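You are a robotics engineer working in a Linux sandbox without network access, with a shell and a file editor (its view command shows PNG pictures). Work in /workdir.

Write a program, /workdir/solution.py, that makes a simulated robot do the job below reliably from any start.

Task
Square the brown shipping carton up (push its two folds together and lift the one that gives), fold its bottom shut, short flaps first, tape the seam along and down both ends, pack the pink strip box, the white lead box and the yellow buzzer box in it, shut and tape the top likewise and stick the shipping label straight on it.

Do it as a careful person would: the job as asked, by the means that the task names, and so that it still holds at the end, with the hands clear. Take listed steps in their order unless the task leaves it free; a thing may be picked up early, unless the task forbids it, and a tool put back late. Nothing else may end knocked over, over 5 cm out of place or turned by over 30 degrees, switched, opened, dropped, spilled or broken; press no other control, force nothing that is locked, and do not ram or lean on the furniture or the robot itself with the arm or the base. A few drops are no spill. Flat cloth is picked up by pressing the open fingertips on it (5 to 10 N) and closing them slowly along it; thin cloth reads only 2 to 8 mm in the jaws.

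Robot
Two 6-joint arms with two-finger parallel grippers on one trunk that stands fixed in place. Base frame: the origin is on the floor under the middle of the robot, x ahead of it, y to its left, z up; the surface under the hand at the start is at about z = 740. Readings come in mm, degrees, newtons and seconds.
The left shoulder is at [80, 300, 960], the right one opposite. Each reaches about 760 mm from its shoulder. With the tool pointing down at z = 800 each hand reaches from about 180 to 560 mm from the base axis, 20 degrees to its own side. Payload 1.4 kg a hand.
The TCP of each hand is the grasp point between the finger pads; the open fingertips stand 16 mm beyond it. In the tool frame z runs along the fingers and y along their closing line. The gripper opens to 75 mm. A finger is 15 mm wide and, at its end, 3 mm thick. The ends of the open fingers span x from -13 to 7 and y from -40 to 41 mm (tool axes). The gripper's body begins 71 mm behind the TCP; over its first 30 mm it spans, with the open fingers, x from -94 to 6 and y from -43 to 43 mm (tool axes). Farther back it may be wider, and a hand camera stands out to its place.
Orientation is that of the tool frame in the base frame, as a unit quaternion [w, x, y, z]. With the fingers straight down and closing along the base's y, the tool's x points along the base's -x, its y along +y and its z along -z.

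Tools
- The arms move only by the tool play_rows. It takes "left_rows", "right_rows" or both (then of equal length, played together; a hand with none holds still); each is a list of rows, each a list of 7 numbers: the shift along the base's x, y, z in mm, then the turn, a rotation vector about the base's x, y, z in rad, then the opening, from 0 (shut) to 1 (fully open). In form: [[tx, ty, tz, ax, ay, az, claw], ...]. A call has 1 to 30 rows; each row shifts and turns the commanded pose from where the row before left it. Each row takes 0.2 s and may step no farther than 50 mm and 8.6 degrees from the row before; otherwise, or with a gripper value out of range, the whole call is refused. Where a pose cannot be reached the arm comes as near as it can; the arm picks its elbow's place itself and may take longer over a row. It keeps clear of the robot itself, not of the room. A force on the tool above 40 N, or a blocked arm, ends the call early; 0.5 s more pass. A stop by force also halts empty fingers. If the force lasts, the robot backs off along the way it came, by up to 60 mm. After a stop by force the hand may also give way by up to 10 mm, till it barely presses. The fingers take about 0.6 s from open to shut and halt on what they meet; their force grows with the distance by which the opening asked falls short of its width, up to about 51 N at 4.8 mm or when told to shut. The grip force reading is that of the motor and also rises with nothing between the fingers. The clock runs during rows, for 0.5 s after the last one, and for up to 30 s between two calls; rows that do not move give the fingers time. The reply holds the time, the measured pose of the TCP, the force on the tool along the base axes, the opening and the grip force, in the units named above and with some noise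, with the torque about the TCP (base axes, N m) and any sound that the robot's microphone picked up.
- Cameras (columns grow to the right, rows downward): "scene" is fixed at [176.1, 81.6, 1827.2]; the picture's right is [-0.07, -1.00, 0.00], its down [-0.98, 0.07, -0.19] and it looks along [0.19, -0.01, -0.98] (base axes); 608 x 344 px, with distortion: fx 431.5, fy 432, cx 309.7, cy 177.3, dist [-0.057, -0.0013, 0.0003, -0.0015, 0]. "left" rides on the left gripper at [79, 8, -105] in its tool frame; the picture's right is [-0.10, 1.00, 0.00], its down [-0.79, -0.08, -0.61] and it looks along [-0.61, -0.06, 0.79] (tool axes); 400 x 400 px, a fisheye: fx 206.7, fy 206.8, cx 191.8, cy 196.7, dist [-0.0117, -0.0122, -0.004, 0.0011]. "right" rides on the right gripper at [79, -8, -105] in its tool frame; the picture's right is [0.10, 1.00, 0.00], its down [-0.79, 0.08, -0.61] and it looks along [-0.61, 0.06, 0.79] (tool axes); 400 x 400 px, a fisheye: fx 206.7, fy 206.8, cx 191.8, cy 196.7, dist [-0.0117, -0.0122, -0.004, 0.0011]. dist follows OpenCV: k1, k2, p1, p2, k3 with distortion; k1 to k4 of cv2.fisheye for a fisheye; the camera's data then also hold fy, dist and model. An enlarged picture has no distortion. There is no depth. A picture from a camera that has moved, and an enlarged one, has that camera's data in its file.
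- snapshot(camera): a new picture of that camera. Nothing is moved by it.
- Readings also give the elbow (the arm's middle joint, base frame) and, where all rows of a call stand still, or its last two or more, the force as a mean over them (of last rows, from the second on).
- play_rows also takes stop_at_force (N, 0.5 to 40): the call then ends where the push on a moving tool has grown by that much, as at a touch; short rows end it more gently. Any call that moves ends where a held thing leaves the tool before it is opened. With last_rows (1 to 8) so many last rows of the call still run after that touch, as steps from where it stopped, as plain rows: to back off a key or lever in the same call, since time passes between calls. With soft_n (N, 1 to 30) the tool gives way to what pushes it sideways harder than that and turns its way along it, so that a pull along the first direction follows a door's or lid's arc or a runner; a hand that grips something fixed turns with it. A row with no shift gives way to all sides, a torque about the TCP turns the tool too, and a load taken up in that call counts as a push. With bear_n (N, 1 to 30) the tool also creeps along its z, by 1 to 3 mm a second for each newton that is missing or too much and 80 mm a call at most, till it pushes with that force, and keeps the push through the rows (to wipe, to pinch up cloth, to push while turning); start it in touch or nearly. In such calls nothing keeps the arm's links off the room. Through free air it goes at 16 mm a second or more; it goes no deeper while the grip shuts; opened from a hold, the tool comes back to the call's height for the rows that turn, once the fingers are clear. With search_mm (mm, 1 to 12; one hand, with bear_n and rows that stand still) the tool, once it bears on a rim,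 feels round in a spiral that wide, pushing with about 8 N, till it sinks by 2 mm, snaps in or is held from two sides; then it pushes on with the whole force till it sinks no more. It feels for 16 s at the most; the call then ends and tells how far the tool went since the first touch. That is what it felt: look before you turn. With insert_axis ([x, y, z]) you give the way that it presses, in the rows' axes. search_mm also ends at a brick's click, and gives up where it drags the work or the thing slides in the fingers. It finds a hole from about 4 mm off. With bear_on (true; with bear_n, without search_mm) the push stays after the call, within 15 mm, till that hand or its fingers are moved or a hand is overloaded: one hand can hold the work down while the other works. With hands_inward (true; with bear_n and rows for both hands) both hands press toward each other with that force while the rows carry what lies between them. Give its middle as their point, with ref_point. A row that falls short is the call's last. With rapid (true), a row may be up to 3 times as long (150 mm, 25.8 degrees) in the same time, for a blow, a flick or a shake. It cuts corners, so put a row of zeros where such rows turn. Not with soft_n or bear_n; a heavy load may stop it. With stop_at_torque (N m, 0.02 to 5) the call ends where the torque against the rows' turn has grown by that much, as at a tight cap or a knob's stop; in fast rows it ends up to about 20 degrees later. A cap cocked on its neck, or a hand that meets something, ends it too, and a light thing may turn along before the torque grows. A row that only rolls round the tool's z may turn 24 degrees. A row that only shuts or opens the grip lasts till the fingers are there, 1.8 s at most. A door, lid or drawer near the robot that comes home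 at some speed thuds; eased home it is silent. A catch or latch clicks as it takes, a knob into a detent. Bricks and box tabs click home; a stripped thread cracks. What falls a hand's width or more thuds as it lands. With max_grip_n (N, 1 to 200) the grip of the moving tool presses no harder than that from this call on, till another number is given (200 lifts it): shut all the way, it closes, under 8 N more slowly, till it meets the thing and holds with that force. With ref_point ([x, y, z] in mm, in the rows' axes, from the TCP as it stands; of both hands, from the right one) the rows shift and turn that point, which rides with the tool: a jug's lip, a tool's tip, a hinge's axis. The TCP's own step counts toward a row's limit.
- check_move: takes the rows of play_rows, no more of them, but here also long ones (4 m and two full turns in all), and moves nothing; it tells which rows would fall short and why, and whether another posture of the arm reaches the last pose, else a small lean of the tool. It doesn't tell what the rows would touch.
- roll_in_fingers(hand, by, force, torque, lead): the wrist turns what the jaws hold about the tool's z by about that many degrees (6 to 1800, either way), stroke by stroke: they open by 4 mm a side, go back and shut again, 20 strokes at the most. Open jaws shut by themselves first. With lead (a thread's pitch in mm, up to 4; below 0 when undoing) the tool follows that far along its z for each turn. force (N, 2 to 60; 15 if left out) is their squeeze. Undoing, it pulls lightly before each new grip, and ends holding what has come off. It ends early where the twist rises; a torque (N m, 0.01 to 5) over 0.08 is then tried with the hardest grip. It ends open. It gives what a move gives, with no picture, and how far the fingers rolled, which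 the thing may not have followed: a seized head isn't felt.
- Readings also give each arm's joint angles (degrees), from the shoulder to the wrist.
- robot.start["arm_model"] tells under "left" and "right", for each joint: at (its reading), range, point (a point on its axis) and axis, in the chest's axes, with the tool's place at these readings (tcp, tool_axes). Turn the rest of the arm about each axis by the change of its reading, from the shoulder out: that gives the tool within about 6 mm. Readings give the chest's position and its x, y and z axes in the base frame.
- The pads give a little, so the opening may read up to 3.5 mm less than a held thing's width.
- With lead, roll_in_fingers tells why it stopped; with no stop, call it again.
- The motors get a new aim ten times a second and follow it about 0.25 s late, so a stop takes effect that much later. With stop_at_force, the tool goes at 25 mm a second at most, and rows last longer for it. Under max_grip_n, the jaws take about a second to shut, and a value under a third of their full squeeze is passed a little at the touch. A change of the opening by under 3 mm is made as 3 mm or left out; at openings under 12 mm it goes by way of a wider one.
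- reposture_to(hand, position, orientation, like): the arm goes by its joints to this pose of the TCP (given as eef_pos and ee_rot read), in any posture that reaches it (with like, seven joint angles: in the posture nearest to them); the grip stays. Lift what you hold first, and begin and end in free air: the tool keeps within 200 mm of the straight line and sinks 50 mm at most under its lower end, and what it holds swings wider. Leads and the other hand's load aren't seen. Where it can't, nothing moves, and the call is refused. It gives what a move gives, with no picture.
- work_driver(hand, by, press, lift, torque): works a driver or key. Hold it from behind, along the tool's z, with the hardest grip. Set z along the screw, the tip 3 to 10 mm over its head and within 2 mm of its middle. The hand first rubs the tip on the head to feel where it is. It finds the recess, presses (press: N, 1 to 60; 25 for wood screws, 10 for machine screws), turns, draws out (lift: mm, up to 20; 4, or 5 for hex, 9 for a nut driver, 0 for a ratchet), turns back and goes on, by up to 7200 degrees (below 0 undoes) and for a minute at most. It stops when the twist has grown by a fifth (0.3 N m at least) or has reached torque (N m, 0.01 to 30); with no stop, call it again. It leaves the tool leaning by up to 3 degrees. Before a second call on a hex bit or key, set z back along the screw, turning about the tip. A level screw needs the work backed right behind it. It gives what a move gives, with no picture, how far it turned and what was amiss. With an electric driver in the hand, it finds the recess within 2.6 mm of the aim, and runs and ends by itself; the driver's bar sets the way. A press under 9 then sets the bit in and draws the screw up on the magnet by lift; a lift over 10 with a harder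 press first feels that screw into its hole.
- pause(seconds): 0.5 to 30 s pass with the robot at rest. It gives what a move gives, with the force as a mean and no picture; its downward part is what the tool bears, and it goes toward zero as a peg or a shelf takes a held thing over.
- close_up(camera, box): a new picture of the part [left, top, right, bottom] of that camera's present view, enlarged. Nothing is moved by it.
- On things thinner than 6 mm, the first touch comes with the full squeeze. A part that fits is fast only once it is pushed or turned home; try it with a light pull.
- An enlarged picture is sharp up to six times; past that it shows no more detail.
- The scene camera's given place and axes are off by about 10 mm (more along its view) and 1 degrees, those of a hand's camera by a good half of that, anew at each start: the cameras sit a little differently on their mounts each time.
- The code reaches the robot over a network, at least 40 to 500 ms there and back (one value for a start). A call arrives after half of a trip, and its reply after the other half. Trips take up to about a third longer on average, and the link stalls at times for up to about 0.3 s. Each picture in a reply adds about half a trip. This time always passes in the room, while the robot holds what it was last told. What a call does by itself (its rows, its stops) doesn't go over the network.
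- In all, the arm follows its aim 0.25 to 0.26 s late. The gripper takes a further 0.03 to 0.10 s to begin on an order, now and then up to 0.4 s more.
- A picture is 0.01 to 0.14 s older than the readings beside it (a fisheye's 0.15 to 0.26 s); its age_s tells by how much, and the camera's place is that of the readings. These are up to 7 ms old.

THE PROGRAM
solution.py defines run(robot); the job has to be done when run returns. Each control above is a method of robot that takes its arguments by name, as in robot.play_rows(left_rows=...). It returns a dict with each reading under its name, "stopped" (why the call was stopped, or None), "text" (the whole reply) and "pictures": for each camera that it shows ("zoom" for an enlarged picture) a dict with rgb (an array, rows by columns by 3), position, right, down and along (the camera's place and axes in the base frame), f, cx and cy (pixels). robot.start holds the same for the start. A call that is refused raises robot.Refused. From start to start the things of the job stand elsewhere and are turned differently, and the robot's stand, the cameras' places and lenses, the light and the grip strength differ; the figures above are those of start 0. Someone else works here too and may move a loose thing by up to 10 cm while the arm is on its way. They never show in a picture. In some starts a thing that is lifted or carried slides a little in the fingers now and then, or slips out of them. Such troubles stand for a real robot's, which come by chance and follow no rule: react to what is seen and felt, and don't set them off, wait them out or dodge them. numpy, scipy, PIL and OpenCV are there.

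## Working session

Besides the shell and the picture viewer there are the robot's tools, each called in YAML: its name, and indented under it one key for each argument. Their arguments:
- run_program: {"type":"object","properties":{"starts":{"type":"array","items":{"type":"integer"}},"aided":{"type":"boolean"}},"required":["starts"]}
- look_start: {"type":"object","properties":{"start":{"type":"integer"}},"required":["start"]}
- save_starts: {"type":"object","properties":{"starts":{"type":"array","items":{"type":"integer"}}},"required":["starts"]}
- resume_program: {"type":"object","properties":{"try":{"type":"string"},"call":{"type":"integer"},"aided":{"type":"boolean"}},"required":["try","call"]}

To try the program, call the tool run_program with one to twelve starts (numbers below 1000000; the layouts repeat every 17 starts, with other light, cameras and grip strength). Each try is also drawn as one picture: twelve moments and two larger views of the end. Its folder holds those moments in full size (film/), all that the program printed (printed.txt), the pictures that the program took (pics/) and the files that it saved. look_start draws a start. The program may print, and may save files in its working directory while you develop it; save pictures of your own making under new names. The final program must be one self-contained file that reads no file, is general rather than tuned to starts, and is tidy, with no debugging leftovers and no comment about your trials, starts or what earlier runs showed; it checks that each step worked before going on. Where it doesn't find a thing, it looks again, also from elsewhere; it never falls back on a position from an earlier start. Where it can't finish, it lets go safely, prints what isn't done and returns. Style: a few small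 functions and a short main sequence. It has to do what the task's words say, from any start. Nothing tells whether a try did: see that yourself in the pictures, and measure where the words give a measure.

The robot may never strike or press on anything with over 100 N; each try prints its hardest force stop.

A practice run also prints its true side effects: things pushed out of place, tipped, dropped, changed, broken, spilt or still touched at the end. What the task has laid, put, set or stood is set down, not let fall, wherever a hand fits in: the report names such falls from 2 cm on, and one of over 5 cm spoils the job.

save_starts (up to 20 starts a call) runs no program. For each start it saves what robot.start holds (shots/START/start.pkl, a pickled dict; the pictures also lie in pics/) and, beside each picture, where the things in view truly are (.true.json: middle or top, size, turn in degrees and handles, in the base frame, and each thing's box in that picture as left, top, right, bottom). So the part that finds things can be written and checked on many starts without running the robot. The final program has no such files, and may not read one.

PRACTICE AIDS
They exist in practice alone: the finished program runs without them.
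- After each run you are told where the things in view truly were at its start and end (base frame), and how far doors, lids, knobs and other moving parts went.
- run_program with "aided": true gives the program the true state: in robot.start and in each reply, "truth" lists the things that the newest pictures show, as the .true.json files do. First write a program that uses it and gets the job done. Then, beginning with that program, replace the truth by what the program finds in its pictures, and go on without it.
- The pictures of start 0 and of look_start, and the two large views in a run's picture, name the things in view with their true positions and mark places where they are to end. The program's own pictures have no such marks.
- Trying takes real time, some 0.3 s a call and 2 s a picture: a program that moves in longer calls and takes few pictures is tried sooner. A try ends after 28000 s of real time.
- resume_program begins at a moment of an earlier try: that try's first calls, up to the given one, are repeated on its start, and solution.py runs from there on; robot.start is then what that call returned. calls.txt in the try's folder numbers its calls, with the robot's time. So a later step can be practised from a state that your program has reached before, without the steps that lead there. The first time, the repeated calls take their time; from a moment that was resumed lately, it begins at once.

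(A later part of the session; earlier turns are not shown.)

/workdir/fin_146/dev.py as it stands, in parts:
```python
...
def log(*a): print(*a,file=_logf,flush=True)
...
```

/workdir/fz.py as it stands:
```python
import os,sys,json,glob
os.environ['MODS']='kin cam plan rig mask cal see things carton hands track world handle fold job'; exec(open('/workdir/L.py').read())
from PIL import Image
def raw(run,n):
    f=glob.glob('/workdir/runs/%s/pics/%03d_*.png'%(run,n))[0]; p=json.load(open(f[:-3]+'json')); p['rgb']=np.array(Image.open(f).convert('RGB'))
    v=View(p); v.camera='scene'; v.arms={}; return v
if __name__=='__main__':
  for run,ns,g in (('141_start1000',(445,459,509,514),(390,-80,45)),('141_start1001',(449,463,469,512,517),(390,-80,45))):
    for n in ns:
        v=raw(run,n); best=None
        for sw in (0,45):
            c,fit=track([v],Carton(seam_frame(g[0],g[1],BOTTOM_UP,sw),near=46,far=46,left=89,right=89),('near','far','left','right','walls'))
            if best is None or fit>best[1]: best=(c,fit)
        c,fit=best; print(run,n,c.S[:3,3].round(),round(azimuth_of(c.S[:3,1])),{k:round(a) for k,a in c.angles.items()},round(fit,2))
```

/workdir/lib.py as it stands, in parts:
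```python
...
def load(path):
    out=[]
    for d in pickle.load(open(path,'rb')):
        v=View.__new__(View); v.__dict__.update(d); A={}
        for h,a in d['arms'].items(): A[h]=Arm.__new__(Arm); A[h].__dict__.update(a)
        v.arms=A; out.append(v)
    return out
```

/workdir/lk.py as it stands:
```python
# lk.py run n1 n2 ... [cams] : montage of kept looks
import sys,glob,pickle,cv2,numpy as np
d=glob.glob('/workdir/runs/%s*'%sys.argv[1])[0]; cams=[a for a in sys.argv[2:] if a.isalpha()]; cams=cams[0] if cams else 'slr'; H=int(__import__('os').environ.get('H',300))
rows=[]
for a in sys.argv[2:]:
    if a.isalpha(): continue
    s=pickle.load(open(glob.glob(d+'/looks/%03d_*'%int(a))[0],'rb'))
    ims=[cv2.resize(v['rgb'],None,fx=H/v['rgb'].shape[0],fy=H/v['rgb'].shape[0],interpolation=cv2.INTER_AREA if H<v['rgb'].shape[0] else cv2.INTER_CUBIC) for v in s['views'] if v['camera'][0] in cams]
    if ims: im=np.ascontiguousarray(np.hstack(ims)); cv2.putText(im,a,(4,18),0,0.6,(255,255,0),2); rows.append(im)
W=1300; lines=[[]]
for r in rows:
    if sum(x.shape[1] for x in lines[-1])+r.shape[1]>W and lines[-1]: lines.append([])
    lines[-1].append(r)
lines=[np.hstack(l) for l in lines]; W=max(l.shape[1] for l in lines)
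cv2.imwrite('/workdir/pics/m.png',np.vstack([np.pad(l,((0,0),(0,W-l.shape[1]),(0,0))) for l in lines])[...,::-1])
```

```bash
cd /workdir; grep -h "ready roller" runs/151*/log.txt runs/145*/log.txt | sed 's/.*grip off//' | tr -s ' ' | tr '\n' ';'; echo; for f in runs/151*/log.txt runs/145*/log.txt; do sed -n 3p $f | cut -c1-230; done | head -22; cat fin/cal.py
```

```text
 [-0.7 -0.4 0.8]; [ 0.7 -0.8 2.1]; [4.4 1.4 1.6]; [2.4 2.2 2.3]; [-1.7 -1.4 4.2]; [ 1.3 -2.5 5.7]; [-0.2 -6.9 4.4]; [-2.3 -7. 3.8]; [ 0.3 -0.1 1.5]; [3. 1.7 2.8]; [-1.5 -3.1 2.4]; [-2.9 -2.5 5. ]; [-1.2 -3.5 5.5]; [-1.3 -4.9 4.7]; [ 0.2 -0.9 3.4]; [ 0.4 -1.1 2.2]; [-3.7 -2.7 4.6]; [-1.4 -1.2 4.4]; [-2.6 -0.7 5.4]; [-1.6 -0.5 1.9]; [-2.6 -7.5 3. ]; [-3.3 -6.4 4. ]; [-0.4 1.4 0.7]; [0.8 1.5 5.7]; [ 1.1 -6.4 0.4]; [ 0.5 -4.1 2.5]; [ 0. -1.1 3. ]; [ 0.7 -0.5 3.8]; [-0.8 -2.6 1. ]; [ 0. -2.9 0.5]; [ 0.7 -1.3 1.7]; [1.7 1.6 3.1]; [-0.1 -2. 4.5]; [-1.1 -2.2 3.5]; [-0.4 -2.5 4.4]; [-2.1 -3.4 8.1]; [ 2.1 -3.2 2.3]; [ 3.9 -2.7 1.3]; [-2.2 -1.7 4.1]; [-0.5 -1.4 3.7]; [-1.5 -2.8 3.5]; [-1.5 -2.4 3.6];
cal [-0.52 -0.9   0.05  0.62  1.62 -0.97 -3.16  0.86 -0.3  -0.3  -0.12  0.07  0.88 -1.19  0.4  -0.36 -1.37 -3.19 -0.43  7.59  5.08  0.25  0.16  0.05  9.7  -4.01  0.69  0.11 -0.5  -0.05]
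cal [ 0.22 -0.79  0.23  2.57  0.29  2.74  2.92  3.77 -4.29 -0.1   0.42  0.08  1.05 -1.05  0.31  0.62 -0.72 -4.    8.65 -0.03  4.59  0.36  0.07 -0.61  0.74 -0.62 -7.14  1.26  0.28  0.36]
cal [ 2.1  -0.27  0.4   4.85 -0.1   0.68  3.3   3.2  -0.1  -0.49 -0.03 -0.2   2.6  -0.95  0.14 -0.7  -0.13 -2.4  -5.67 -0.2  -1.1  -0.02  0.21  0.49 -3.55  4.36 -2.36 -0.73  0.79  1.77]
cal [ 1.67 -0.21  0.38  2.44  1.38 -0.09 -2.17  4.96 -3.44 -0.15  0.    0.18  1.83 -0.83  0.53 -2.79  0.85  1.3   3.96  1.37 17.91 -0.42  0.25 -0.03 15.69 22.11 -4.06  0.18  0.93  1.23]
cal [-2.19 -0.99  0.   -3.13 -0.75 -0.38  1.36  4.48 -1.02  0.41  0.59  0.28 -2.51 -0.42  0.11  2.6   0.3   0.9  -3.66  1.18 -0.05 -0.42  0.07  0.4   3.69 -3.05 -8.09 -0.17  0.4  -2.34]
cal [-2.11 -1.02 -0.25 -2.91 -0.83 -0.69 -5.    3.53 -0.03  0.04  0.08  0.38 -2.56 -0.64  0.25  2.58  0.34  0.33 -8.88 -3.35  2.88 -0.31  0.46  0.89 -3.12 13.44 -6.98  0.51 -0.09 -2.44]
cal [ -1.38  -1.11   0.32  -1.93   2.57  -3.03  -2.98   4.15  -0.31   0.34  -0.51  -0.36   0.12  -1.19   0.66  -1.32  -1.31  -2.     2.3   -1.97   1.62   0.07   0.22  -0.05  12.94  -2.07 -20.01  -0.13   0.44  -1.18]
cal [ 2.24 -0.4   0.6   4.82 -0.13 -0.13  2.55  4.39  5.59  0.12  0.39  0.23  2.67 -0.87  0.04 -0.66 -0.13 -2.76 -0.39  4.64  5.99  0.15  0.49  0.25 -5.22 12.63 -4.13  0.77  0.63  2.91]
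cal [-2.24 -1.24  0.53 -1.75  0.73  2.31  3.05 -1.28 -2.68 -0.41  0.04 -0.07 -1.79 -0.82  0.26  3.32  0.14  1.38  1.49 -3.59  9.41  0.37  0.38  0.35  4.02 -0.85  7.43 -1.31  0.3  -1.89]
cal [-1.41 -0.85  0.02 -2.93  1.13 -2.04 -6.59  3.36  2.83  0.19 -0.09  0.21 -1.11 -0.75 -0.07 -0.19  0.15  2.58  5.14 -2.62 -2.37  0.1   0.4   0.26 14.83  0.7   9.58 -1.17 -0.08 -1.56]
cal [ 1.69 -0.21 -0.04  2.77 -1.67 -0.85 -0.04 -1.55  2.78 -0.19  0.24  0.08  1.61 -0.96  0.41 -0.63 -1.41 -0.33 -6.49 -1.4  -1.55  0.3  -0.23  0.27 -4.59  5.65 -3.83  0.06  0.65  0.94]
cal [ -0.33  -0.53   0.29  -0.09   0.48   0.03   2.99  -1.97 -13.35   0.05   0.29   0.08  -0.95  -0.16  -0.29   0.91   2.71  -0.98   0.94  -2.12  -6.25  -0.34   0.64   0.42  10.46  -2.36 -11.59   0.82   0.76  -0.51]
cal [ 0.21 -0.77  0.29  2.55  0.29  2.54  3.05  3.44 -4.28 -0.08  0.34  0.12  1.1  -0.96  0.25  0.69 -0.71 -3.95  8.62  0.05  4.47  0.37  0.07 -0.65  1.05  1.19 -7.87  1.18  0.31  0.35]
cal [ -3.08  -0.56  -0.07  -3.5    0.25   0.49  -0.07   2.86  -8.36   0.02   0.01   0.11  -3.02  -0.12   0.39   2.65   0.89  -4.67   3.74   0.73  -4.54   0.44  -0.25  -0.67   6.67  -6.06 -17.35  -0.32   0.78  -2.44]
cal [ 1.9  -0.24 -0.25  1.63 -3.63  1.02  1.09 -0.82  3.23  0.3   0.12  0.08  0.7  -0.98  0.21 -0.79  0.23 -3.25  1.82 -1.52  5.62  0.25  0.13 -0.12 -1.31  3.34 11.48  0.84  0.86  1.14]
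cal [ 3.07 -0.2  -0.11  3.46 -0.93  2.68  0.43  4.38  1.53 -0.55  0.35  0.39  3.2  -1.16  0.16 -3.74 -0.44 -0.55 -2.17  1.52 -1.59 -0.26 -0.09  0.19 -9.35  7.35 -5.03 -0.53  1.26  3.33]
cal [ -2.18  -1.05  -0.2   -2.96  -0.8   -1.21  -0.08   7.71  -9.94  -0.11   0.11   0.03  -2.64  -0.67   0.16   2.7    0.36   0.54   1.05   1.6    6.57  -0.17   0.81   0.61  14.92 -14.59 -11.96  -0.11  -0.72  -2.13]
cal [ -1.36  -1.06   0.21  -1.85   2.57  -2.78   0.6   -2.37 -14.11  -0.05   0.34   0.04   0.12  -1.13   0.6   -1.25  -1.36  -1.53  -1.65  -4.    -9.68  -0.01  -0.02   0.06  -2.65   0.1   14.71   0.55  -0.09  -1.24]
cal [ 2.15 -0.36  0.46  4.88 -0.11  0.68  3.39  3.33 -0.19 -0.47 -0.03 -0.19  2.63 -0.94  0.11 -0.74 -0.13 -2.41 -5.94  0.37 -1.26  0.02  0.26  0.5  -3.6   6.37 -1.3  -0.82  0.8   1.79]
cal [ -2.12  -1.17   0.55  -1.84   0.67   1.73   7.57   1.78   5.13  -0.43   0.01  -0.33  -1.75  -0.57   0.05   3.34   0.11   2.08   1.73   7.31   3.37  -0.05   0.52   0.32  11.27  -3.63 -20.93   0.47   0.18  -1.53]
cal [ -1.37  -0.93   0.08  -2.95   1.16  -1.49  -4.74  -0.07  -4.64   0.11   0.21   0.46  -1.04  -0.71  -0.11  -0.2    0.12   2.81   5.19  -4.36   0.01  -0.06  -0.16  -0.24  10.59   2.36 -21.71   0.41   0.91  -1.54]
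cal [-0.73 -0.82  0.08 -0.2  -0.72 -2.52  0.2  -3.9  -2.94 -0.5   0.31  0.09 -0.85 -0.32 -0.31  2.16  0.29 -3.18  1.79 -2.39  3.48 -0.51  0.34 -0.01  4.42  2.4  -9.67 -0.15  0.73 -1.02]
from mask import *

PLANES = [(pose((480, 0, 755), turn(Z, -90)), (660, 330)), (pose((740, 0, 873), turn(Z, -90) @ turn(X, 60)), (520, 280))]
LIKELY_ERROR = np.r_[np.tile([3] * 6 + [4] * 3 + [0.6] * 3, 2), [10] * 3, [1] * 3]


def features(view, F, half, step=1.5):
    """Places and descriptors of printed marks, taken from the picture as laid on a plane."""
    grid = lattice(F, half, step)
    towards = view.T[:3, 3] - grid
    detail = towards @ F[:3, 2] / (towards ** 2).sum(2) * view.f[0]
    usable = cv2.erode(resample(view, open_part(view), grid) * (detail > 0.15).astype(np.uint8), np.ones((11, 11), np.uint8), borderValue=0)
    grey = resample(view, cv2.cvtColor(view.rgb, cv2.COLOR_RGB2GRAY), grid)
    sift = cv2.SIFT_create(contrastThreshold=0.02, edgeThreshold=6)
    found = {(round(k.pt[0]), round(k.pt[1]), round(k.size)): k for k in sift.detect(grey, usable) if k.size < 12}
    marks = [cv2.KeyPoint(*k.pt, k.size, 0, k.response, k.octave) for k in found.values()]
    if len(marks) < 3:
        return np.zeros((0, 3)), np.zeros((0, 128), np.float32)
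    marks, looks = sift.compute(grey, marks)
    places = (np.array([k.pt for k in marks]) - 0.25) * step - half
    return apply(F, np.c_[places, np.zeros(len(places))]), looks


def match_marks(views):
    """For every mark its view and its direction from that camera, and the pairs of marks that look alike."""
    owner, sight, pairs = [], [], []
    for F, half in PLANES:
        seen = []
        for k, view in enumerate(views):
            places, looks = features(view, F, half)
            for first, others, their in seen if len(places) else ():
                unlike = (looks ** 2).sum(1)[:, None] + (their ** 2).sum(1) - 2 * looks @ their.T
                unlike += 1e6 * (cdist(places, others) > 200)
                best, two = unlike.argmin(1), np.partition(unlike, 1, axis=1)
                good = (two[:, 0] < 0.45 * two[:, 1]) & (two[:, 0] < 200 ** 2) & (unlike.argmin(0)[best] == np.arange(len(best)))
                pairs.append(np.c_[len(owner) + np.flatnonzero(good), first + best[good]])
            if len(places):
                seen.append((len(owner), places, looks))
                owner += [k] * len(places)
                sight.append(units(apply(inv(view.T), places)))
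    return np.array(owner), np.vstack(sight), np.vstack(pairs)


def set_errors(rig, views, errors):
    """Give the arms and cameras these errors; returns the poses of the views."""
    for hand, own in zip(SIDE, (errors[:12], errors[12:24])):
        for arm in [rig.arms[hand]] + [view.arms[hand] for view in views]:
            arm.offset, arm.mount = own[:6], nudge(own[6:])
    place = pose(rig.robot.start['pictures']['scene']['position'])
    rig.scene_shift = place @ nudge(errors[24:]) @ inv(place)
    for view in views:
        rig.correct(view)
    return np.array([view.T for view in views])


def refine(misses, x, likely, scale, rounds=2):
    """Robust least squares; likely holds the usual sizes of the unknowns."""
    for _ in range(rounds):
        now = misses(x)
        slope = np.column_stack([(misses(x + 1e-3 * e) - now) / 1e-3 for e in np.eye(len(x))])
        weighted = slope.T * (0.2 / (scale ** 2 + now ** 2))
        x = x - np.linalg.solve(weighted @ slope + np.diag(likely ** -2.0), weighted @ now + x / likely ** 2)
    return x


def meet(origins, rays, group, weight):
    """The points where groups of rays meet, and each ray's miss in pixels and its length."""
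    across = (np.eye(3) - rays[:, :, None] * rays[:, None]) * weight[:, None, None]
    add = coo_matrix((np.ones(len(group)), (group, np.arange(len(group))))).tocsr()
    points = np.linalg.solve((add @ across.reshape(-1, 9)).reshape(-1, 3, 3) + 1e-12 * np.eye(3), (add @ (across @ origins[..., None])[..., 0])[..., None])[..., 0]
    reach = points[group] - origins
    return points, 207 * (units(reach) - rays), np.linalg.norm(reach, axis=1)


def calibrate(rig, views):
    """Find the errors of the joints and cameras from marks seen in several views; returns the marks' places."""
    owner, sight, pairs = match_marks(views)
    scene = np.array([view.camera == 'scene' for view in views])[owner]
    pairs = pairs[~scene[pairs].all(1)]

    def rays(errors, *marks):
        T = set_errors(rig, views, errors)
        return [(T[owner[k], :3, 3], (T[owner[k], :3, :3] @ sight[k, :, None])[..., 0]) for k in marks]

    def pair_misses(errors, pairs):
        (p, a), (q, b) = rays(errors, *pairs.T)
        m, n = np.cross(units(q - p), a), np.cross(units(q - p), b)
        return 207 * (m * b).sum(1) / np.sqrt((m * m).sum(1) + (n * n).sum(1) + 1e-4)
    errors = np.zeros(len(LIKELY_ERROR))
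    for scale in (8, 3, 1):
        errors = refine(lambda e: pair_misses(e, pairs[::1 + len(pairs) // 6000]), errors, LIKELY_ERROR, scale)
    for limit in (2.0, 1.2):
        links = pairs[np.abs(pair_misses(errors, pairs)) < limit]
        group = connected_components(coo_matrix((np.ones(len(links)), links.T), shape=(len(owner),) * 2), directed=False)[1]
        marks, weight, keep = np.arange(len(owner)), np.full(len(owner), 1e-5), np.ones(len(owner), bool)
        for most in (30, 8, 4, 2 * limit, 2 * limit):
            keep &= np.bincount(group, keep)[group] >= 3
            marks, weight, group = marks[keep], weight[keep], np.unique(group[keep], return_inverse=True)[1]
            for _ in range(2):
                points, miss, length = meet(*rays(errors, marks)[0], group, weight)
                miss = np.linalg.norm(miss, axis=1)
                weight = np.minimum(length, 500) ** -2 / (1 + (3 * miss / most) ** 2)
            keep = (miss < most) & (length < np.where(scene[marks], 2500, 900))
        errors = refine(lambda e: meet(*rays(e, marks)[0], group, weight)[1].ravel(), errors, LIKELY_ERROR, 0.6)
    points, miss, _ = meet(*rays(errors, marks)[0], group, weight)
    log('cal', len(owner), len(pairs), len(marks), 'scene', scene[marks].sum(), 'rms %.2f' % np.sqrt((miss ** 2).sum(1).mean()), np.bincount(owner[marks]))  #D
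    log('cal', np.array2string(errors, precision=2, max_line_width=2000))  #D
    return points[np.bincount(group) >= 4]
```

```bash
cd /workdir; ls runs/151_start3019/looks | grep gun_held; ls runs/151_start3504/looks | grep gun_held | head -3; H=330 python3 lk.py 151_start3019 38 39 40 sr; cp pics/m.png pics/m1.png; n=$(ls runs/151_start3504/looks | grep gun_held | head -3 | cut -c1-3 | sed 's/^0//' | tr '\n' ' '); H=330 python3 lk.py 151_start3504 $n sr; python3 -c "
import cv2,numpy as np
a=cv2.imread('pics/m1.png');b=cv2.imread('pics/m.png');cv2.imwrite('pics/m.png',np.hstack([a,b]))"
```

```text
038_gun_held.pkl
039_gun_held.pkl
040_gun_held.pkl
077_gun_held.pkl
078_gun_held.pkl
079_gun_held.pkl
037_gun_held.pkl
038_gun_held.pkl
039_gun_held.pkl
```

View /workdir/pics/m.png

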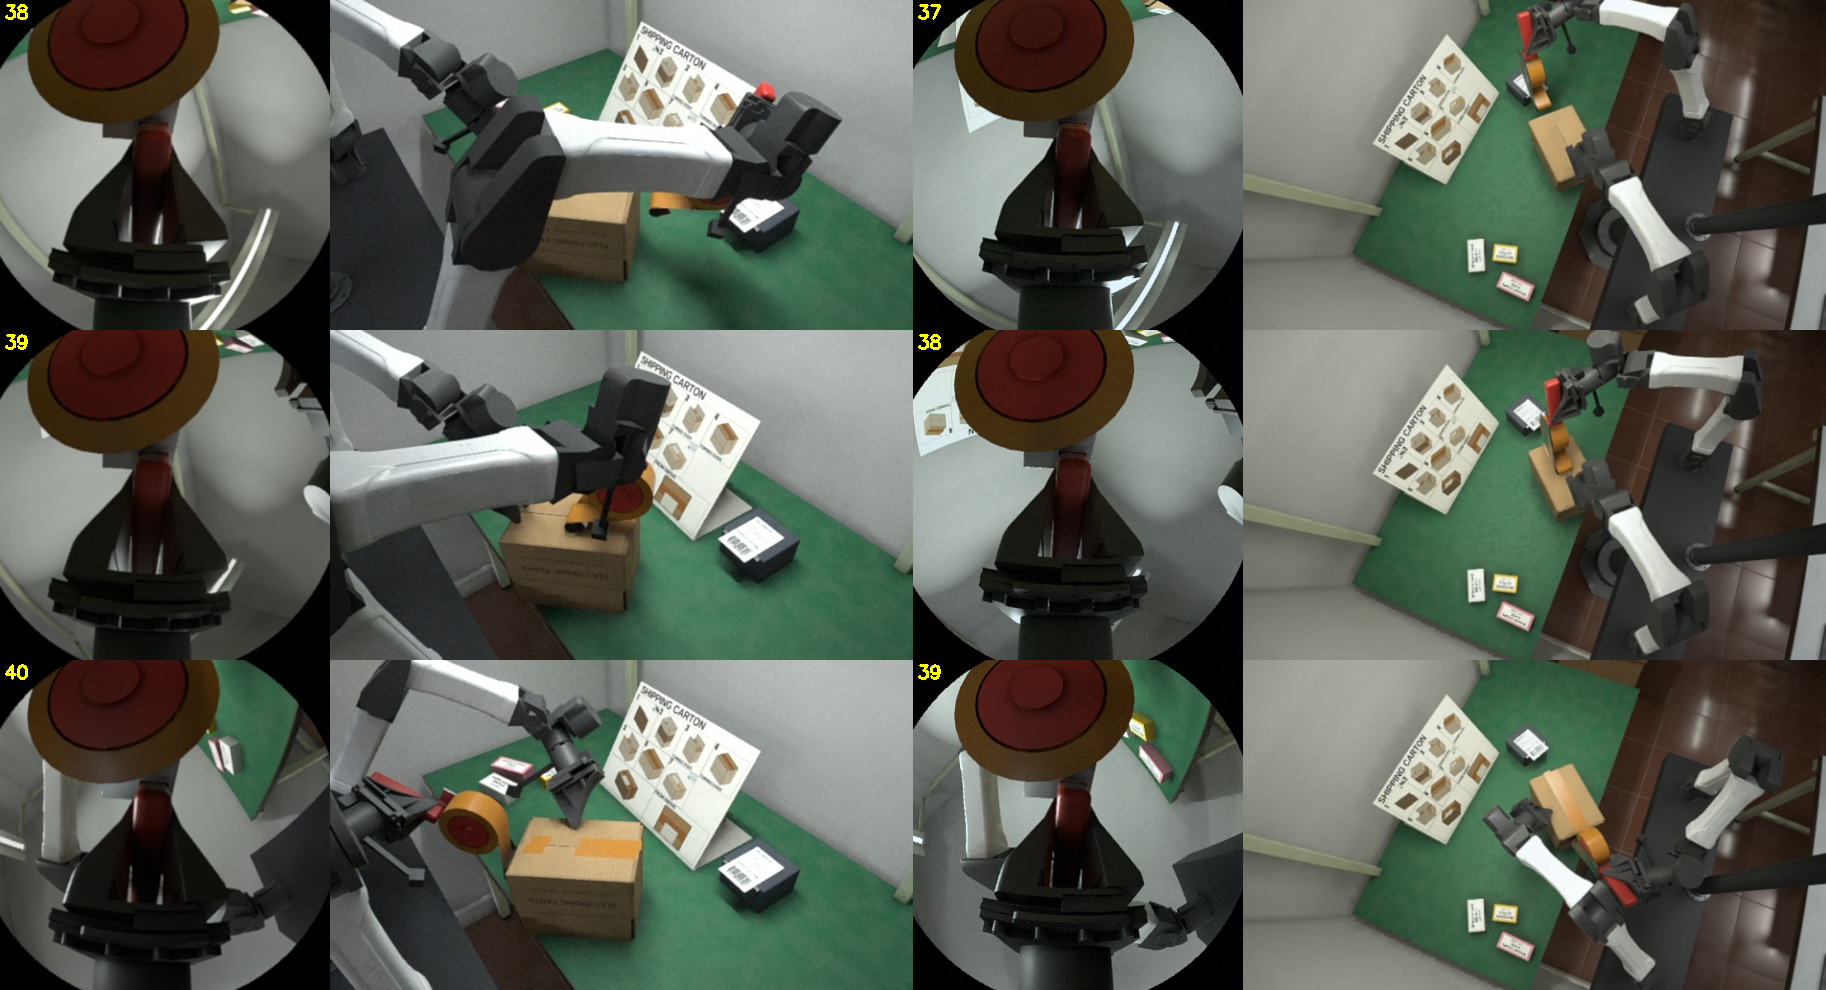

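```bash
cd /workdir; cat > gq.py <<'E'
import pickle,glob,numpy as np,sys
np.set_printoptions(precision=1,suppress=True,linewidth=200)
first=1
for d in sorted(glob.glob('runs/151_start*')+glob.glob('runs/145_start*')):
  out=[]
  for f in sorted(glob.glob(d+'/looks/*gun_held*'))[:3]:
    s=pickle.load(open(f,'rb')); T={t['name'].replace('brown shipping carton','c').strip():t for v in s['views'] for t in v['truth'] or []}
    g=T.get('red tape gun')
    if first: print(g, list(T)); first=0
    if not g or 'c inside' not in T: out.append('-'); continue
    c=T['c inside']; a=np.radians(c['yaw']); S=s['S']; R=np.array([[np.cos(a),-np.sin(a),0],[np.sin(a),np.cos(a),0],[0,0,1]])
    if R[:,0]@S[:3,0]<0: R[:,:2]*=-1
    out.append('%s y%.0f t%s'%(R.T@(np.array(g['centre'])-np.array(c['top'])),(g['yaw']-c['yaw'])%180,g.get('tilt')))
  print(d[5:],*out,sep=' | ')
E
python3 gq.py; sed -n '/^def gun_hold/,/^def follow/p' fin/handle.py
```

```text
{'name': 'red tape gun', 'centre': [583.0, -267.0, 997.0], 'size': [307.0, 125.0, 58.0], 'yaw': 125.0, 'tilt': 94, 'foot_top_z': [830.0, 1165.0], 'handles': [[595.0, -289.0, 1089.0]]} ['c', 'pink strip box', 'c inside', 'white lead box', 'yellow buzzer box', 'shipping label', 'c left bottom flap', 'c left wall', 'red tape gun', 'c front bottom flap', 'c back bottom flap', 'c back wall', 'c left top flap', 'c right bottom flap', 'c front top flap', 'c back top flap']
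145_start2000 | [262.3   2.1  86. ] y170 t94 | [100.4  -4.2 140. ] y170 t93 | [-211.4    9.3   70. ] y0 t92
145_start2001 | - | - | [-211.2   11.2   77. ] y177 t91
145_start2002 | [263.4  -5.   92. ] y176 t92 | [101.9  -0.7 141. ] y178 t90 | [-211.4   12.    77. ] y179 t90
145_start2003 | [262.   13.9  81. ] y175 t92 | [ 97.7  -0.9 142. ] y11 t87 | [-212.8   19.    77. ] y173 t89
145_start2004 | [264.5   1.8  89. ] y178 t91 | [101.2  -1.8 140. ] y0 t90 | [-209.2    7.3   74. ] y178 t91
145_start2005 | - | - | [-209.3    5.7   71. ] y178 t90
145_start2006 | [264.6   3.5  91. ] y177 t91 | [ 99.7  -3.4 140. ] y0 t90 | [-211.6    6.    72. ] y178 t90
145_start2007 | [259.1   5.3  91. ] y172 t93 | [ 99.2   0.1 140. ] y176 t91 | [-211.4   14.7   74. ] y178 t91
145_start2008 | [267.5   0.6  88. ] y177 t91 | [104.6  -2.2 140. ] y179 t90 | [-212.7   10.8   73. ] y178 t90
145_start2009 | [262.2   1.   94. ] y171 t93 | [ 98.6  -4.6 140. ] y173 t92 | [-212.    16.1   72. ] y178 t91
145_start2010 | [267.4   5.2  81. ] y177 t91 | [ 99.7  -2.4 141. ] y178 t91 | [-212.4    5.8   71. ] y177 t90
145_start2011 | [262.4   3.2  83. ] y178 t91 | [ 98.3  -2.4 139. ] y179 t91 | [-209.7    4.2   77. ] y179 t91
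151_start143 | [263.   -4.2  88. ] y177 t92 | [101.8  -1.4 139. ] y179 t90 | [-208.6    3.7   73. ] y179 t91
151_start2002 | [261.9  -2.2  81. ] y173 t93 | [105.3   3.  140. ] y178 t90 | [-212.8    6.4   76. ] y179 t90
151_start2008 | [268.3   4.1  87. ] y176 t92 | [104.   -1.5 141. ] y175 t91 | [-212.2   10.9   75. ] y179 t91
151_start3019 | [264.5   0.4  93. ] y177 t92 | [101.3 -11.7 140. ] y3 t89 | [-213.2   -7.4   73. ] y177 t90
151_start3026
151_start3502 | [263.2  -3.9  78. ] y178 t91 | [ 96.9  -3.  139. ] y179 t90 | [-210.5    3.5   74. ] y178 t90
151_start3503 | [262.1   1.9  90. ] y178 t91 | [101.9  -3.2 139. ] y0 t90 | [-211.     7.5   73. ] y178 t90
151_start3504 | [263.1  -3.5  92. ] y174 t92 | [100.3  -3.5 140. ] y175 t91 | [-211.    13.2   73. ] y0 t91
151_start3505 | - | - | [-210.5    9.    71. ] y178 t91
151_start3506 | [268.7  -3.3  71. ] y1 t90 | [100.3  -4.6 140. ] y179 t91 | [-211.8    5.    72. ] y178 t90
def gun_hold(rig):
    """The grip with which the gun now sits in the fingers, as the hand's own camera sees it."""
    arm, view = rig.arms['right'], rig.look('right', wait=False)
    view.arms = {'right': view.arms['right']}
    view.arms['right'].carry(None)
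    return inv(held_gun(view, arm.at() @ inv(GRIP_TO_TAPE))) @ arm.at()


def follow_gun(rig, least=7):
```

```bash
cd /workdir; sed -n '/^def glance/,/^def find_carton/p' fin/world.py; grep -n "^def " fin/world.py fin/see.py fin/things.py | cut -c1-110; sed -n '/^def survey/,/^def /p;/^def look_round/,/^def /p' fin/world.py; python3 - <<'E'
import glob,re,numpy as np
np.set_printoptions(precision=1,suppress=True)
for d in sorted(glob.glob('runs/151_start*')+glob.glob('runs/145_start*')+glob.glob('runs/148_start3019')):
    a={}
    for l in open(d+'/log.txt'):
        m=re.match(r'   #\d+ t\d+ (\w+) \[.*fit ([-\d.]+) \| off \[ *([-\d.]+) +([-\d.]+) *\]',l)
        if m: a.setdefault('s' if m[1]=='s' else 'h',[]).append([float(x) for x in m.groups()[1:]])
    print(d[5:],*['%s n%d %s'%(k,len(v),np.median(v,0)*(10,1,1)) for k,v in sorted(a.items())])
E
```

```text
def glance(rig, point, radius=190):
    """Pictures of a place from all the cameras that face it, except those of hands that are bent by pressing."""
    views = close_up(rig, point, radius)
    for hand, arm in rig.arms.items():
        sight = apply(inv(arm.at()), point) - (79, 0, -105)
        if unit(sight) @ (-0.61, 0, 0.79) > 0.5 and np.linalg.norm(sight) < 560 and np.linalg.norm(arm.push) < 10 and not arm.adrift:
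            views.append(rig.look(hand))
    return views


def look_round(rig):
    views = []
    for hand in SIDE:
        for q in LOOKS:
            go_to_posture(rig, hand, q)
            views.append(rig.look(hand))
        go_to_posture(rig, hand)
    return views


def remember(rig, name, T):
    shift, size = BULK[name]
    rig.things[name], rig.blocks[name] = T, (T @ pose(shift), size / 2)
    return T


def free_hands(rig):
    return [hand for hand, arm in rig.arms.items() if not arm.held and not arm.push.any() and (arm.claw > 0 or arm.width < 1)]


def bring_camera(rig, hand, point, facing=Z):
    """Bring a hand's camera to where it sees a place that faces this way; tells whether it could."""
    def viewpoint(way):
        sight = slanted(*way[:2])
        R = axes(sight, x=turn(sight, way[2]) @ -Z) @ turn(Y, 18)
        return pose(point - way[3] * sight - R @ (79, 0, -105), R)

    def worth(way):
        easy = ease(rig, hand, [viewpoint(way)], solid(rig), 75)
        return easy if easy < 0 else min(easy, room(balls(hand, joints_for(hand, viewpoint(way))[0], 75)) + 6)
    room, ways = rig.room(hand), itertools.product(range(-180, 180, 20), (15, 35, 50, 62), (0, -40, 40, -80, 80), (230, 280, 340))
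    way, value = choose(ways, lambda w: 25 * (1 + slanted(*w[:2]) @ facing) + 0.02 * w[3], worth)
    log('camera', hand, way, '%.0f %.2f' % (value, -slanted(*way[:2]) @ facing))  #D
    if value > 0:
        rig.travel(hand, viewpoint(way), 1)
    return value > 0


def look_over_table(rig):
    """Pictures of the whole table, by the free hands in turn, from high up."""
    for hand in free_hands(rig):
        go_to_posture(rig, hand)
    views = [rig.look('scene')]
    for hand in free_hands(rig):
        for x, y in ((330, 400), (520, 380), (500, 150), (340, 100)):
            if bring_camera(rig, hand, vec(x, SIDE[hand] * y, TABLE + 150)):
                views.append(rig.look(hand))
        go_to_posture(rig, hand)
    return views


def searches(rig, near, radius):
    """Pictures for finding a thing, ever more thoroughly, each with the pose round which to search."""
    if near is not None:
        yield glance(rig, near[:3, 3], radius), near
        for hand in sorted(free_hands(rig), key=lambda hand: gap(rig.arms[hand].aim, near)[0])[:1]:
            bring_camera(rig, hand, near[:3, 3])
            yield glance(rig, near[:3, 3], radius + 110), near
    views = look_over_table(rig)
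    yield views, near
    yield views, None


def locate(rig, name):
    """Look at a thing again; if it is not where it was, look for it from elsewhere."""
    for views, near in searches(rig, rig.things.get(name), 200 if name in ('flat', 'gun') else 130):
        T = FINDERS[name](rig, views, near)
        noted(rig, name, views, T)  #D
        if T is not None:
            return remember(rig, name, T)
    raise Failed('cannot find the ' + name)


def survey(rig):
    """Look round with all cameras, calibrate the robot by what they see, and find the room and the things."""
    rig.blocks = dict(UNKNOWN_ROOM)
    for hand in SIDE:
        go_to_posture(rig, hand)
    rig.scene = rig.look('scene')
    views = [rig.scene]
    for place in ((740, 100, 880), (740, -100, 880), (390, 30, 745), (560, -380, 800), (450, 300, 770)):
        views += close_up(rig, vec(*place), 150)
    views += look_round(rig)
    marks = calibrate(rig, [view for view in views if view.camera == 'scene' or np.abs(view.arms[view.camera].strain()).max() < 1.5])
    for arm in rig.arms.values():
        arm.aim = arm.at()
    rig.edge, rig.wall = find_table(views)
    rig.blocks = {'wall': (pose((0, rig.wall + 500, 1000)), (2000, 500, 1000)), 'leaflet': find_leaflet(marks)}
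    for name, find in FINDERS.items():
        T = find(rig, views, None)
        if T is not None:
            remember(rig, name, T)
    align(rig, views, dict(rig.things))  #D
    for name in FINDERS.keys() - rig.things.keys():
        locate(rig, name)
    rig.last_seen = flat_carton(rig.things.pop('flat'))
    note_carton(rig, rig.last_seen)
    del rig.blocks['flat']


def note_carton(rig, carton):
    rig.carton, rig.blocks['carton'] = carton, carton.block()
    return carton.S


def see_carton(rig, *loose, **angles):
    """Measure where the carton is, and those of its angles that may have changed."""
    guess = rig.carton.changed(**angles)
    note_carton(rig, guess)
    views = glance(rig, guess.block()[0][:3, 3])
    carton, fit = track(views, guess, loose)
    tracked(rig, views, guess, loose, carton, fit)  #D
    if fit <= FAIR_FIT and len(views) > 1:
        carton, fit = track(views[:1], guess, loose)
        tracked(rig, views[:1], guess, loose, carton, fit)  #D
        fit -= 0.2
    check(fit > FAIR_FIT, 'the carton is not as it should be')
    rig.last_seen = carton
    return note_carton(rig, carton)


def find_carton(rig):
fin/world.py:18:def go_to_posture(rig, hand, q=PARK):
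fin/world.py:23:def close_up(rig, point, radius):
fin/world.py:31:def glance(rig, point, radius=190):
fin/world.py:41:def look_round(rig):
fin/world.py:51:def remember(rig, name, T):
fin/world.py:57:def free_hands(rig):
fin/world.py:61:def bring_camera(rig, hand, point, facing=Z):
fin/world.py:79:def look_over_table(rig):
fin/world.py:92:def searches(rig, near, radius):
fin/world.py:104:def locate(rig, name):
fin/world.py:114:def survey(rig):
fin/world.py:141:def note_carton(rig, carton):
fin/world.py:146:def see_carton(rig, *loose, **angles):
fin/world.py:162:def find_carton(rig):
fin/world.py:176:def solid(rig, *skip):
fin/world.py:180:def ease(rig, hand, poses, blocks, width=30, held=()):
fin/world.py:191:def choose(options, cost, worth, enough=10):
fin/world.py:202:def site(rig, usual, poses, swivels=(0,), further=lambda S, blocks: np.inf):
fin/world.py:218:def reach(rig, poses, claw, *loose):
fin/world.py:230:def reach_thing(rig, hand, name, hover, claw):
fin/world.py:244:def lift(rig, *hands, by=45 * Z):
fin/world.py:254:def arrived(rig, hand):
fin/see.py:7:def colours(view):
fin/see.py:25:def evidence(view, weights):
fin/see.py:30:def scale_at(view, points):
fin/see.py:35:def trust(view, points):
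fin/see.py:39:def overhead(views, weights, grid):
fin/see.py:49:def best_place(grid, layers, yaws):
fin/see.py:62:def oblong(size, rim=0.0, at=(0, 0)):
fin/see.py:71:def block(size, at=(0, 0, 0)):
fin/see.py:76:def tiles(size, counts):
fin/see.py:81:def silhouette(view, parts):
fin/see.py:96:def outline_score(views, weights, near, others):
fin/see.py:106:def climb(score, steps, rounds=2):
fin/see.py:115:def slid(T, x):
fin/see.py:120:def best_views(views, point, count=6):
fin/see.py:127:def fit_outline(views, T, parts, weights, steps=(10, 10, 6), others=()):
fin/things.py:16:def area(height, near, edge, reach=170, step=4.0):
fin/things.py:23:def find_table(views):
fin/things.py:31:def find_leaflet(marks):
fin/things.py:42:def find_box(rig, views, near, name):
fin/things.py:66:def find_flat(rig, views, near):
fin/things.py:85:def find_gun(rig, views, near):
fin/things.py:94:def held_gun(view, G):
fin/things.py:103:def covered(views, weights, T, size):
fin/things.py:108:def tape_contrast(view, F, half):
fin/things.py:118:def bare_lengths(views, S):
fin/things.py:129:def label_on(views, S):
fin/things.py:138:def label_skew(view, S):
fin/things.py:148:def find_label(rig, views, near):
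def look_round(rig):
    views = []
    for hand in SIDE:
        for q in LOOKS:
            go_to_posture(rig, hand, q)
            views.append(rig.look(hand))
        go_to_posture(rig, hand)
    return views


def remember(rig, name, T):
def survey(rig):
    """Look round with all cameras, calibrate the robot by what they see, and find the room and the things."""
    rig.blocks = dict(UNKNOWN_ROOM)
    for hand in SIDE:
        go_to_posture(rig, hand)
    rig.scene = rig.look('scene')
    views = [rig.scene]
    for place in ((740, 100, 880), (740, -100, 880), (390, 30, 745), (560, -380, 800), (450, 300, 770)):
        views += close_up(rig, vec(*place), 150)
    views += look_round(rig)
    marks = calibrate(rig, [view for view in views if view.camera == 'scene' or np.abs(view.arms[view.camera].strain()).max() < 1.5])
    for arm in rig.arms.values():
        arm.aim = arm.at()
    rig.edge, rig.wall = find_table(views)
    rig.blocks = {'wall': (pose((0, rig.wall + 500, 1000)), (2000, 500, 1000)), 'leaflet': find_leaflet(marks)}
    for name, find in FINDERS.items():
        T = find(rig, views, None)
        if T is not None:
            remember(rig, name, T)
    align(rig, views, dict(rig.things))  #D
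    for name in FINDERS.keys() - rig.things.keys():
        locate(rig, name)
    rig.last_seen = flat_carton(rig.things.pop('flat'))
    note_carton(rig, rig.last_seen)
    del rig.blocks['flat']


def note_carton(rig, carton):
145_start2000 h n56 [4.1 0.2 0.6] s n4 [ 4.4 -1.4  0.8]
145_start2001 h n60 [ 3.6  1.2 -0.5] s n4 [4.2 0.7 2.3]
145_start2002 h n57 [ 4.2 -1.3 -0.1] s n4 [ 4.1 -2.   0.5]
145_start2003 h n55 [ 3.7  1.5 -0.4] s n4 [ 3.7 -0.9  0.8]
145_start2004 h n55 [3.8 0.3 1. ] s n4 [ 4.1 -0.5  1.2]
145_start2005 h n63 [4.  1.2 0.6] s n4 [ 3.4 -0.8  0.8]
145_start2006 h n67 [ 3.9  0.8 -0.2] s n5 [3.9 0.6 1. ]
145_start2007 h n60 [3.8 0.2 0.9] s n4 [ 4.1 -0.9  2.7]
145_start2008 h n72 [ 3.3  2.7 -1.2] s n4 [ 3.9  2.9 -1.2]
145_start2009 h n57 [3.8 0.6 0.1] s n3 [ 3.7 -0.8  1.4]
145_start2010 h n58 [ 3.7  1.6 -0.9] s n4 [ 4.  -0.5 -0.6]
145_start2011 h n53 [3.8 1.6 0.5] s n4 [ 4.2 -0.6  0.5]
148_start3019 h n22 [ 2.8  2.4 -1.6]
151_start143 h n56 [ 4.3 -0.5 -0.8] s n5 [ 4.5 -1.  -0.5]
151_start2002 h n57 [ 4.2 -1.6 -0.2] s n4 [ 4.3 -2.1  0.3]
151_start2008 h n58 [ 3.4  2.2 -1.5] s n3 [ 4.   2.4 -1.2]
151_start3019 h n44 [ 2.7  2.2 -1.8] s n11 [ 2.3 -3.3 -7.7]
151_start3026 h n21 [ 3.1 -0.8 -0.8] s n2 [ -1.4  -8.3 -13.8]
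151_start3502 h n53 [3.8 0.5 0.7] s n4 [2.6 1.3 1.2]
151_start3503 h n56 [3.6 0.6 0.1] s n4 [ 3.4 -0.6  0.1]
151_start3504 h n56 [ 3.7  2.2 -0.2] s n3 [2.1 2.3 2. ]
151_start3505 h n54 [3.4 0.4 0.1] s n4 [ 3.4 -1.4  1.6]
151_start3506 h n55 [ 3.7  1.5 -0.6] s n4 [ 4.4 -0.9 -0.3]
```

```bash
cd /workdir; H=250 python3 lk.py 151_start3019 1 s;  python3 - <<'E'
import pickle,glob,cv2,numpy as np
s=pickle.load(open(glob.glob('runs/151_start3019/looks/001_*')[0],'rb'))
V=[v for v in s['views'] if v['camera']=='scene']; print([(v['rgb'].shape,v['T'][:3,3].round()) for v in V][:2])
ims=[cv2.resize(v['rgb'],(480,272)) for v in V]
cv2.imwrite('pics/m.png',np.vstack([np.hstack(ims[:3]),np.hstack(ims[3:6])])[...,::-1])
E
for f in runs/151*/log.txt runs/145*/log.txt; do echo -n "${f:5:14} "; sed -n 2p $f | cut -c1-75; done; cat lg.py | head -20
```

```text
[((344, 608, 3), array([ 145., -602., 1461.])), ((346, 608, 3), array([ 145., -602., 1461.]))]
151_start143/l cal 5183 7542 2581 scene 463 rms 0.71 [268  78  75  19  13  10  60  91 159 
151_start2002/ cal 9593 10521 3779 scene 431 rms 0.68 [142  99 107  47   9  27 142 154 167
151_start2008/ cal 8193 8549 2892 scene 314 rms 0.64 [161  47  43  19  18  26  78 113 118 
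151_start3019/ cal 6283 7481 2642 scene 225 rms 0.69 [126  61  32   2   4   0 109 136 112 
151_start3026/ cal 9366 8083 2933 scene 325 rms 0.66 [173  65  43  20  21   3 132  79  76 
151_start3502/ cal 3997 4437 1636 scene 85 rms 0.74 [ 44   2   3  22   5   9  49  50  55  
151_start3503/ cal 5423 6200 2245 scene 242 rms 0.70 [105  35  38  33  10  21  77  81 127 
151_start3504/ cal 8383 8413 2960 scene 271 rms 0.66 [156  23  54   5   7  26  68 113 128 
151_start3505/ cal 6635 6367 2261 scene 297 rms 0.68 [187  38  31  21   4  16  36  54  69 
151_start3506/ cal 5818 7481 2681 scene 447 rms 0.61 [204  80  91  32   5  35  84  88 177 
145_start2000/ cal 7726 12640 3825 scene 533 rms 0.70 [235 121 102  29  12  34 135 156 170
145_start2001/ cal 10094 13125 4112 scene 471 rms 0.66 [297  46  66  24  12  26 128 123 13
145_start2002/ cal 9900 11679 4026 scene 448 rms 0.71 [146 104 117  45   9  27 136 148 180
145_start2003/ cal 5954 5434 2365 scene 418 rms 0.69 [241  43  77  30   4  23  88 108 202 
145_start2004/ cal 7770 9006 3384 scene 526 rms 0.61 [264  97  97  34  15  19  60  94 169 
145_start2005/ cal 7629 8403 3078 scene 454 rms 0.67 [215  38 105  39  30  27 186 173 152 
145_start2006/ cal 7923 8166 3004 scene 504 rms 0.65 [268  86  74  31  18  27  78  55  91 
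145_start2007/ cal 5381 6744 2397 scene 293 rms 0.64 [179  23  50  20   7  14  36  65 126 
145_start2008/ cal 8202 8756 2969 scene 317 rms 0.65 [158  49  39  21  21  29  75 108 134 
145_start2009/ cal 6533 7484 2523 scene 266 rms 0.68 [170  27  32  16   9  12  53  61  80 
145_start2010/ cal 8260 11170 3792 scene 481 rms 0.61 [267  76  57  33  11  37 135 140 195
145_start2011/ cal 8145 9234 3166 scene 426 rms 0.67 [157  64 123  26  28  28  77 119 178 
exec(open('/workdir/fz.py').read().split("if __name__")[0])
s=pickle.load(open('/workdir/runs/145_start2006/ck11.pkl','rb'))
rig=types.SimpleNamespace(edge=s['rig']['edge'])
for n in (1147,1170,1185,1200):
    v=raw('146_start3026',n)
    try:
        F=find_label(rig,[v],pose((613,-229,815),turn(Z,-11))); print(n,F[:3,3],azimuth_of(F[:3,0]))
    except Exception as e: print(n,repr(e))
for d in sorted(glob.glob('/workdir/runs/145_*'))+sorted(glob.glob('/workdir/runs/139_*')):
    if not os.path.exists(d+'/ck11.pkl'): continue
    s=pickle.load(open(d+'/ck11.pkl','rb'))
    rig=Rig.__new__(Rig); rig.__dict__.update(s['rig']); rig.arms={}
    for h in SIDE:
        a=rig.arms[h]=Arm.__new__(Arm); a.__dict__.update(s['arms'][h])
    F=rig.things['label']; out=[]
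    for skip in (('label',),('label','carton')):
        ways = itertools.product(range(-40, 41, 10), (30, 22, 38, 46))
        way,v = choose(ways, lambda w: 0.1 * abs(w[0]) + 0.2 * abs(w[1] - 30), lambda w: ease(rig, 'right', label_pull(F, *w), solid(rig, *skip), 40))
        out.append((way,round(v)))
    print(d[-13:],int(d.split('start')[1])%17,F[:2,3].round(),round(azimuth_of(F[:3,0])),out,'p22..46:',[round(ease(rig,'right',label_pull(F,out[1][0][0],p),solid(rig,'label','carton'),40)) for p in (22,30,38,46)])
```

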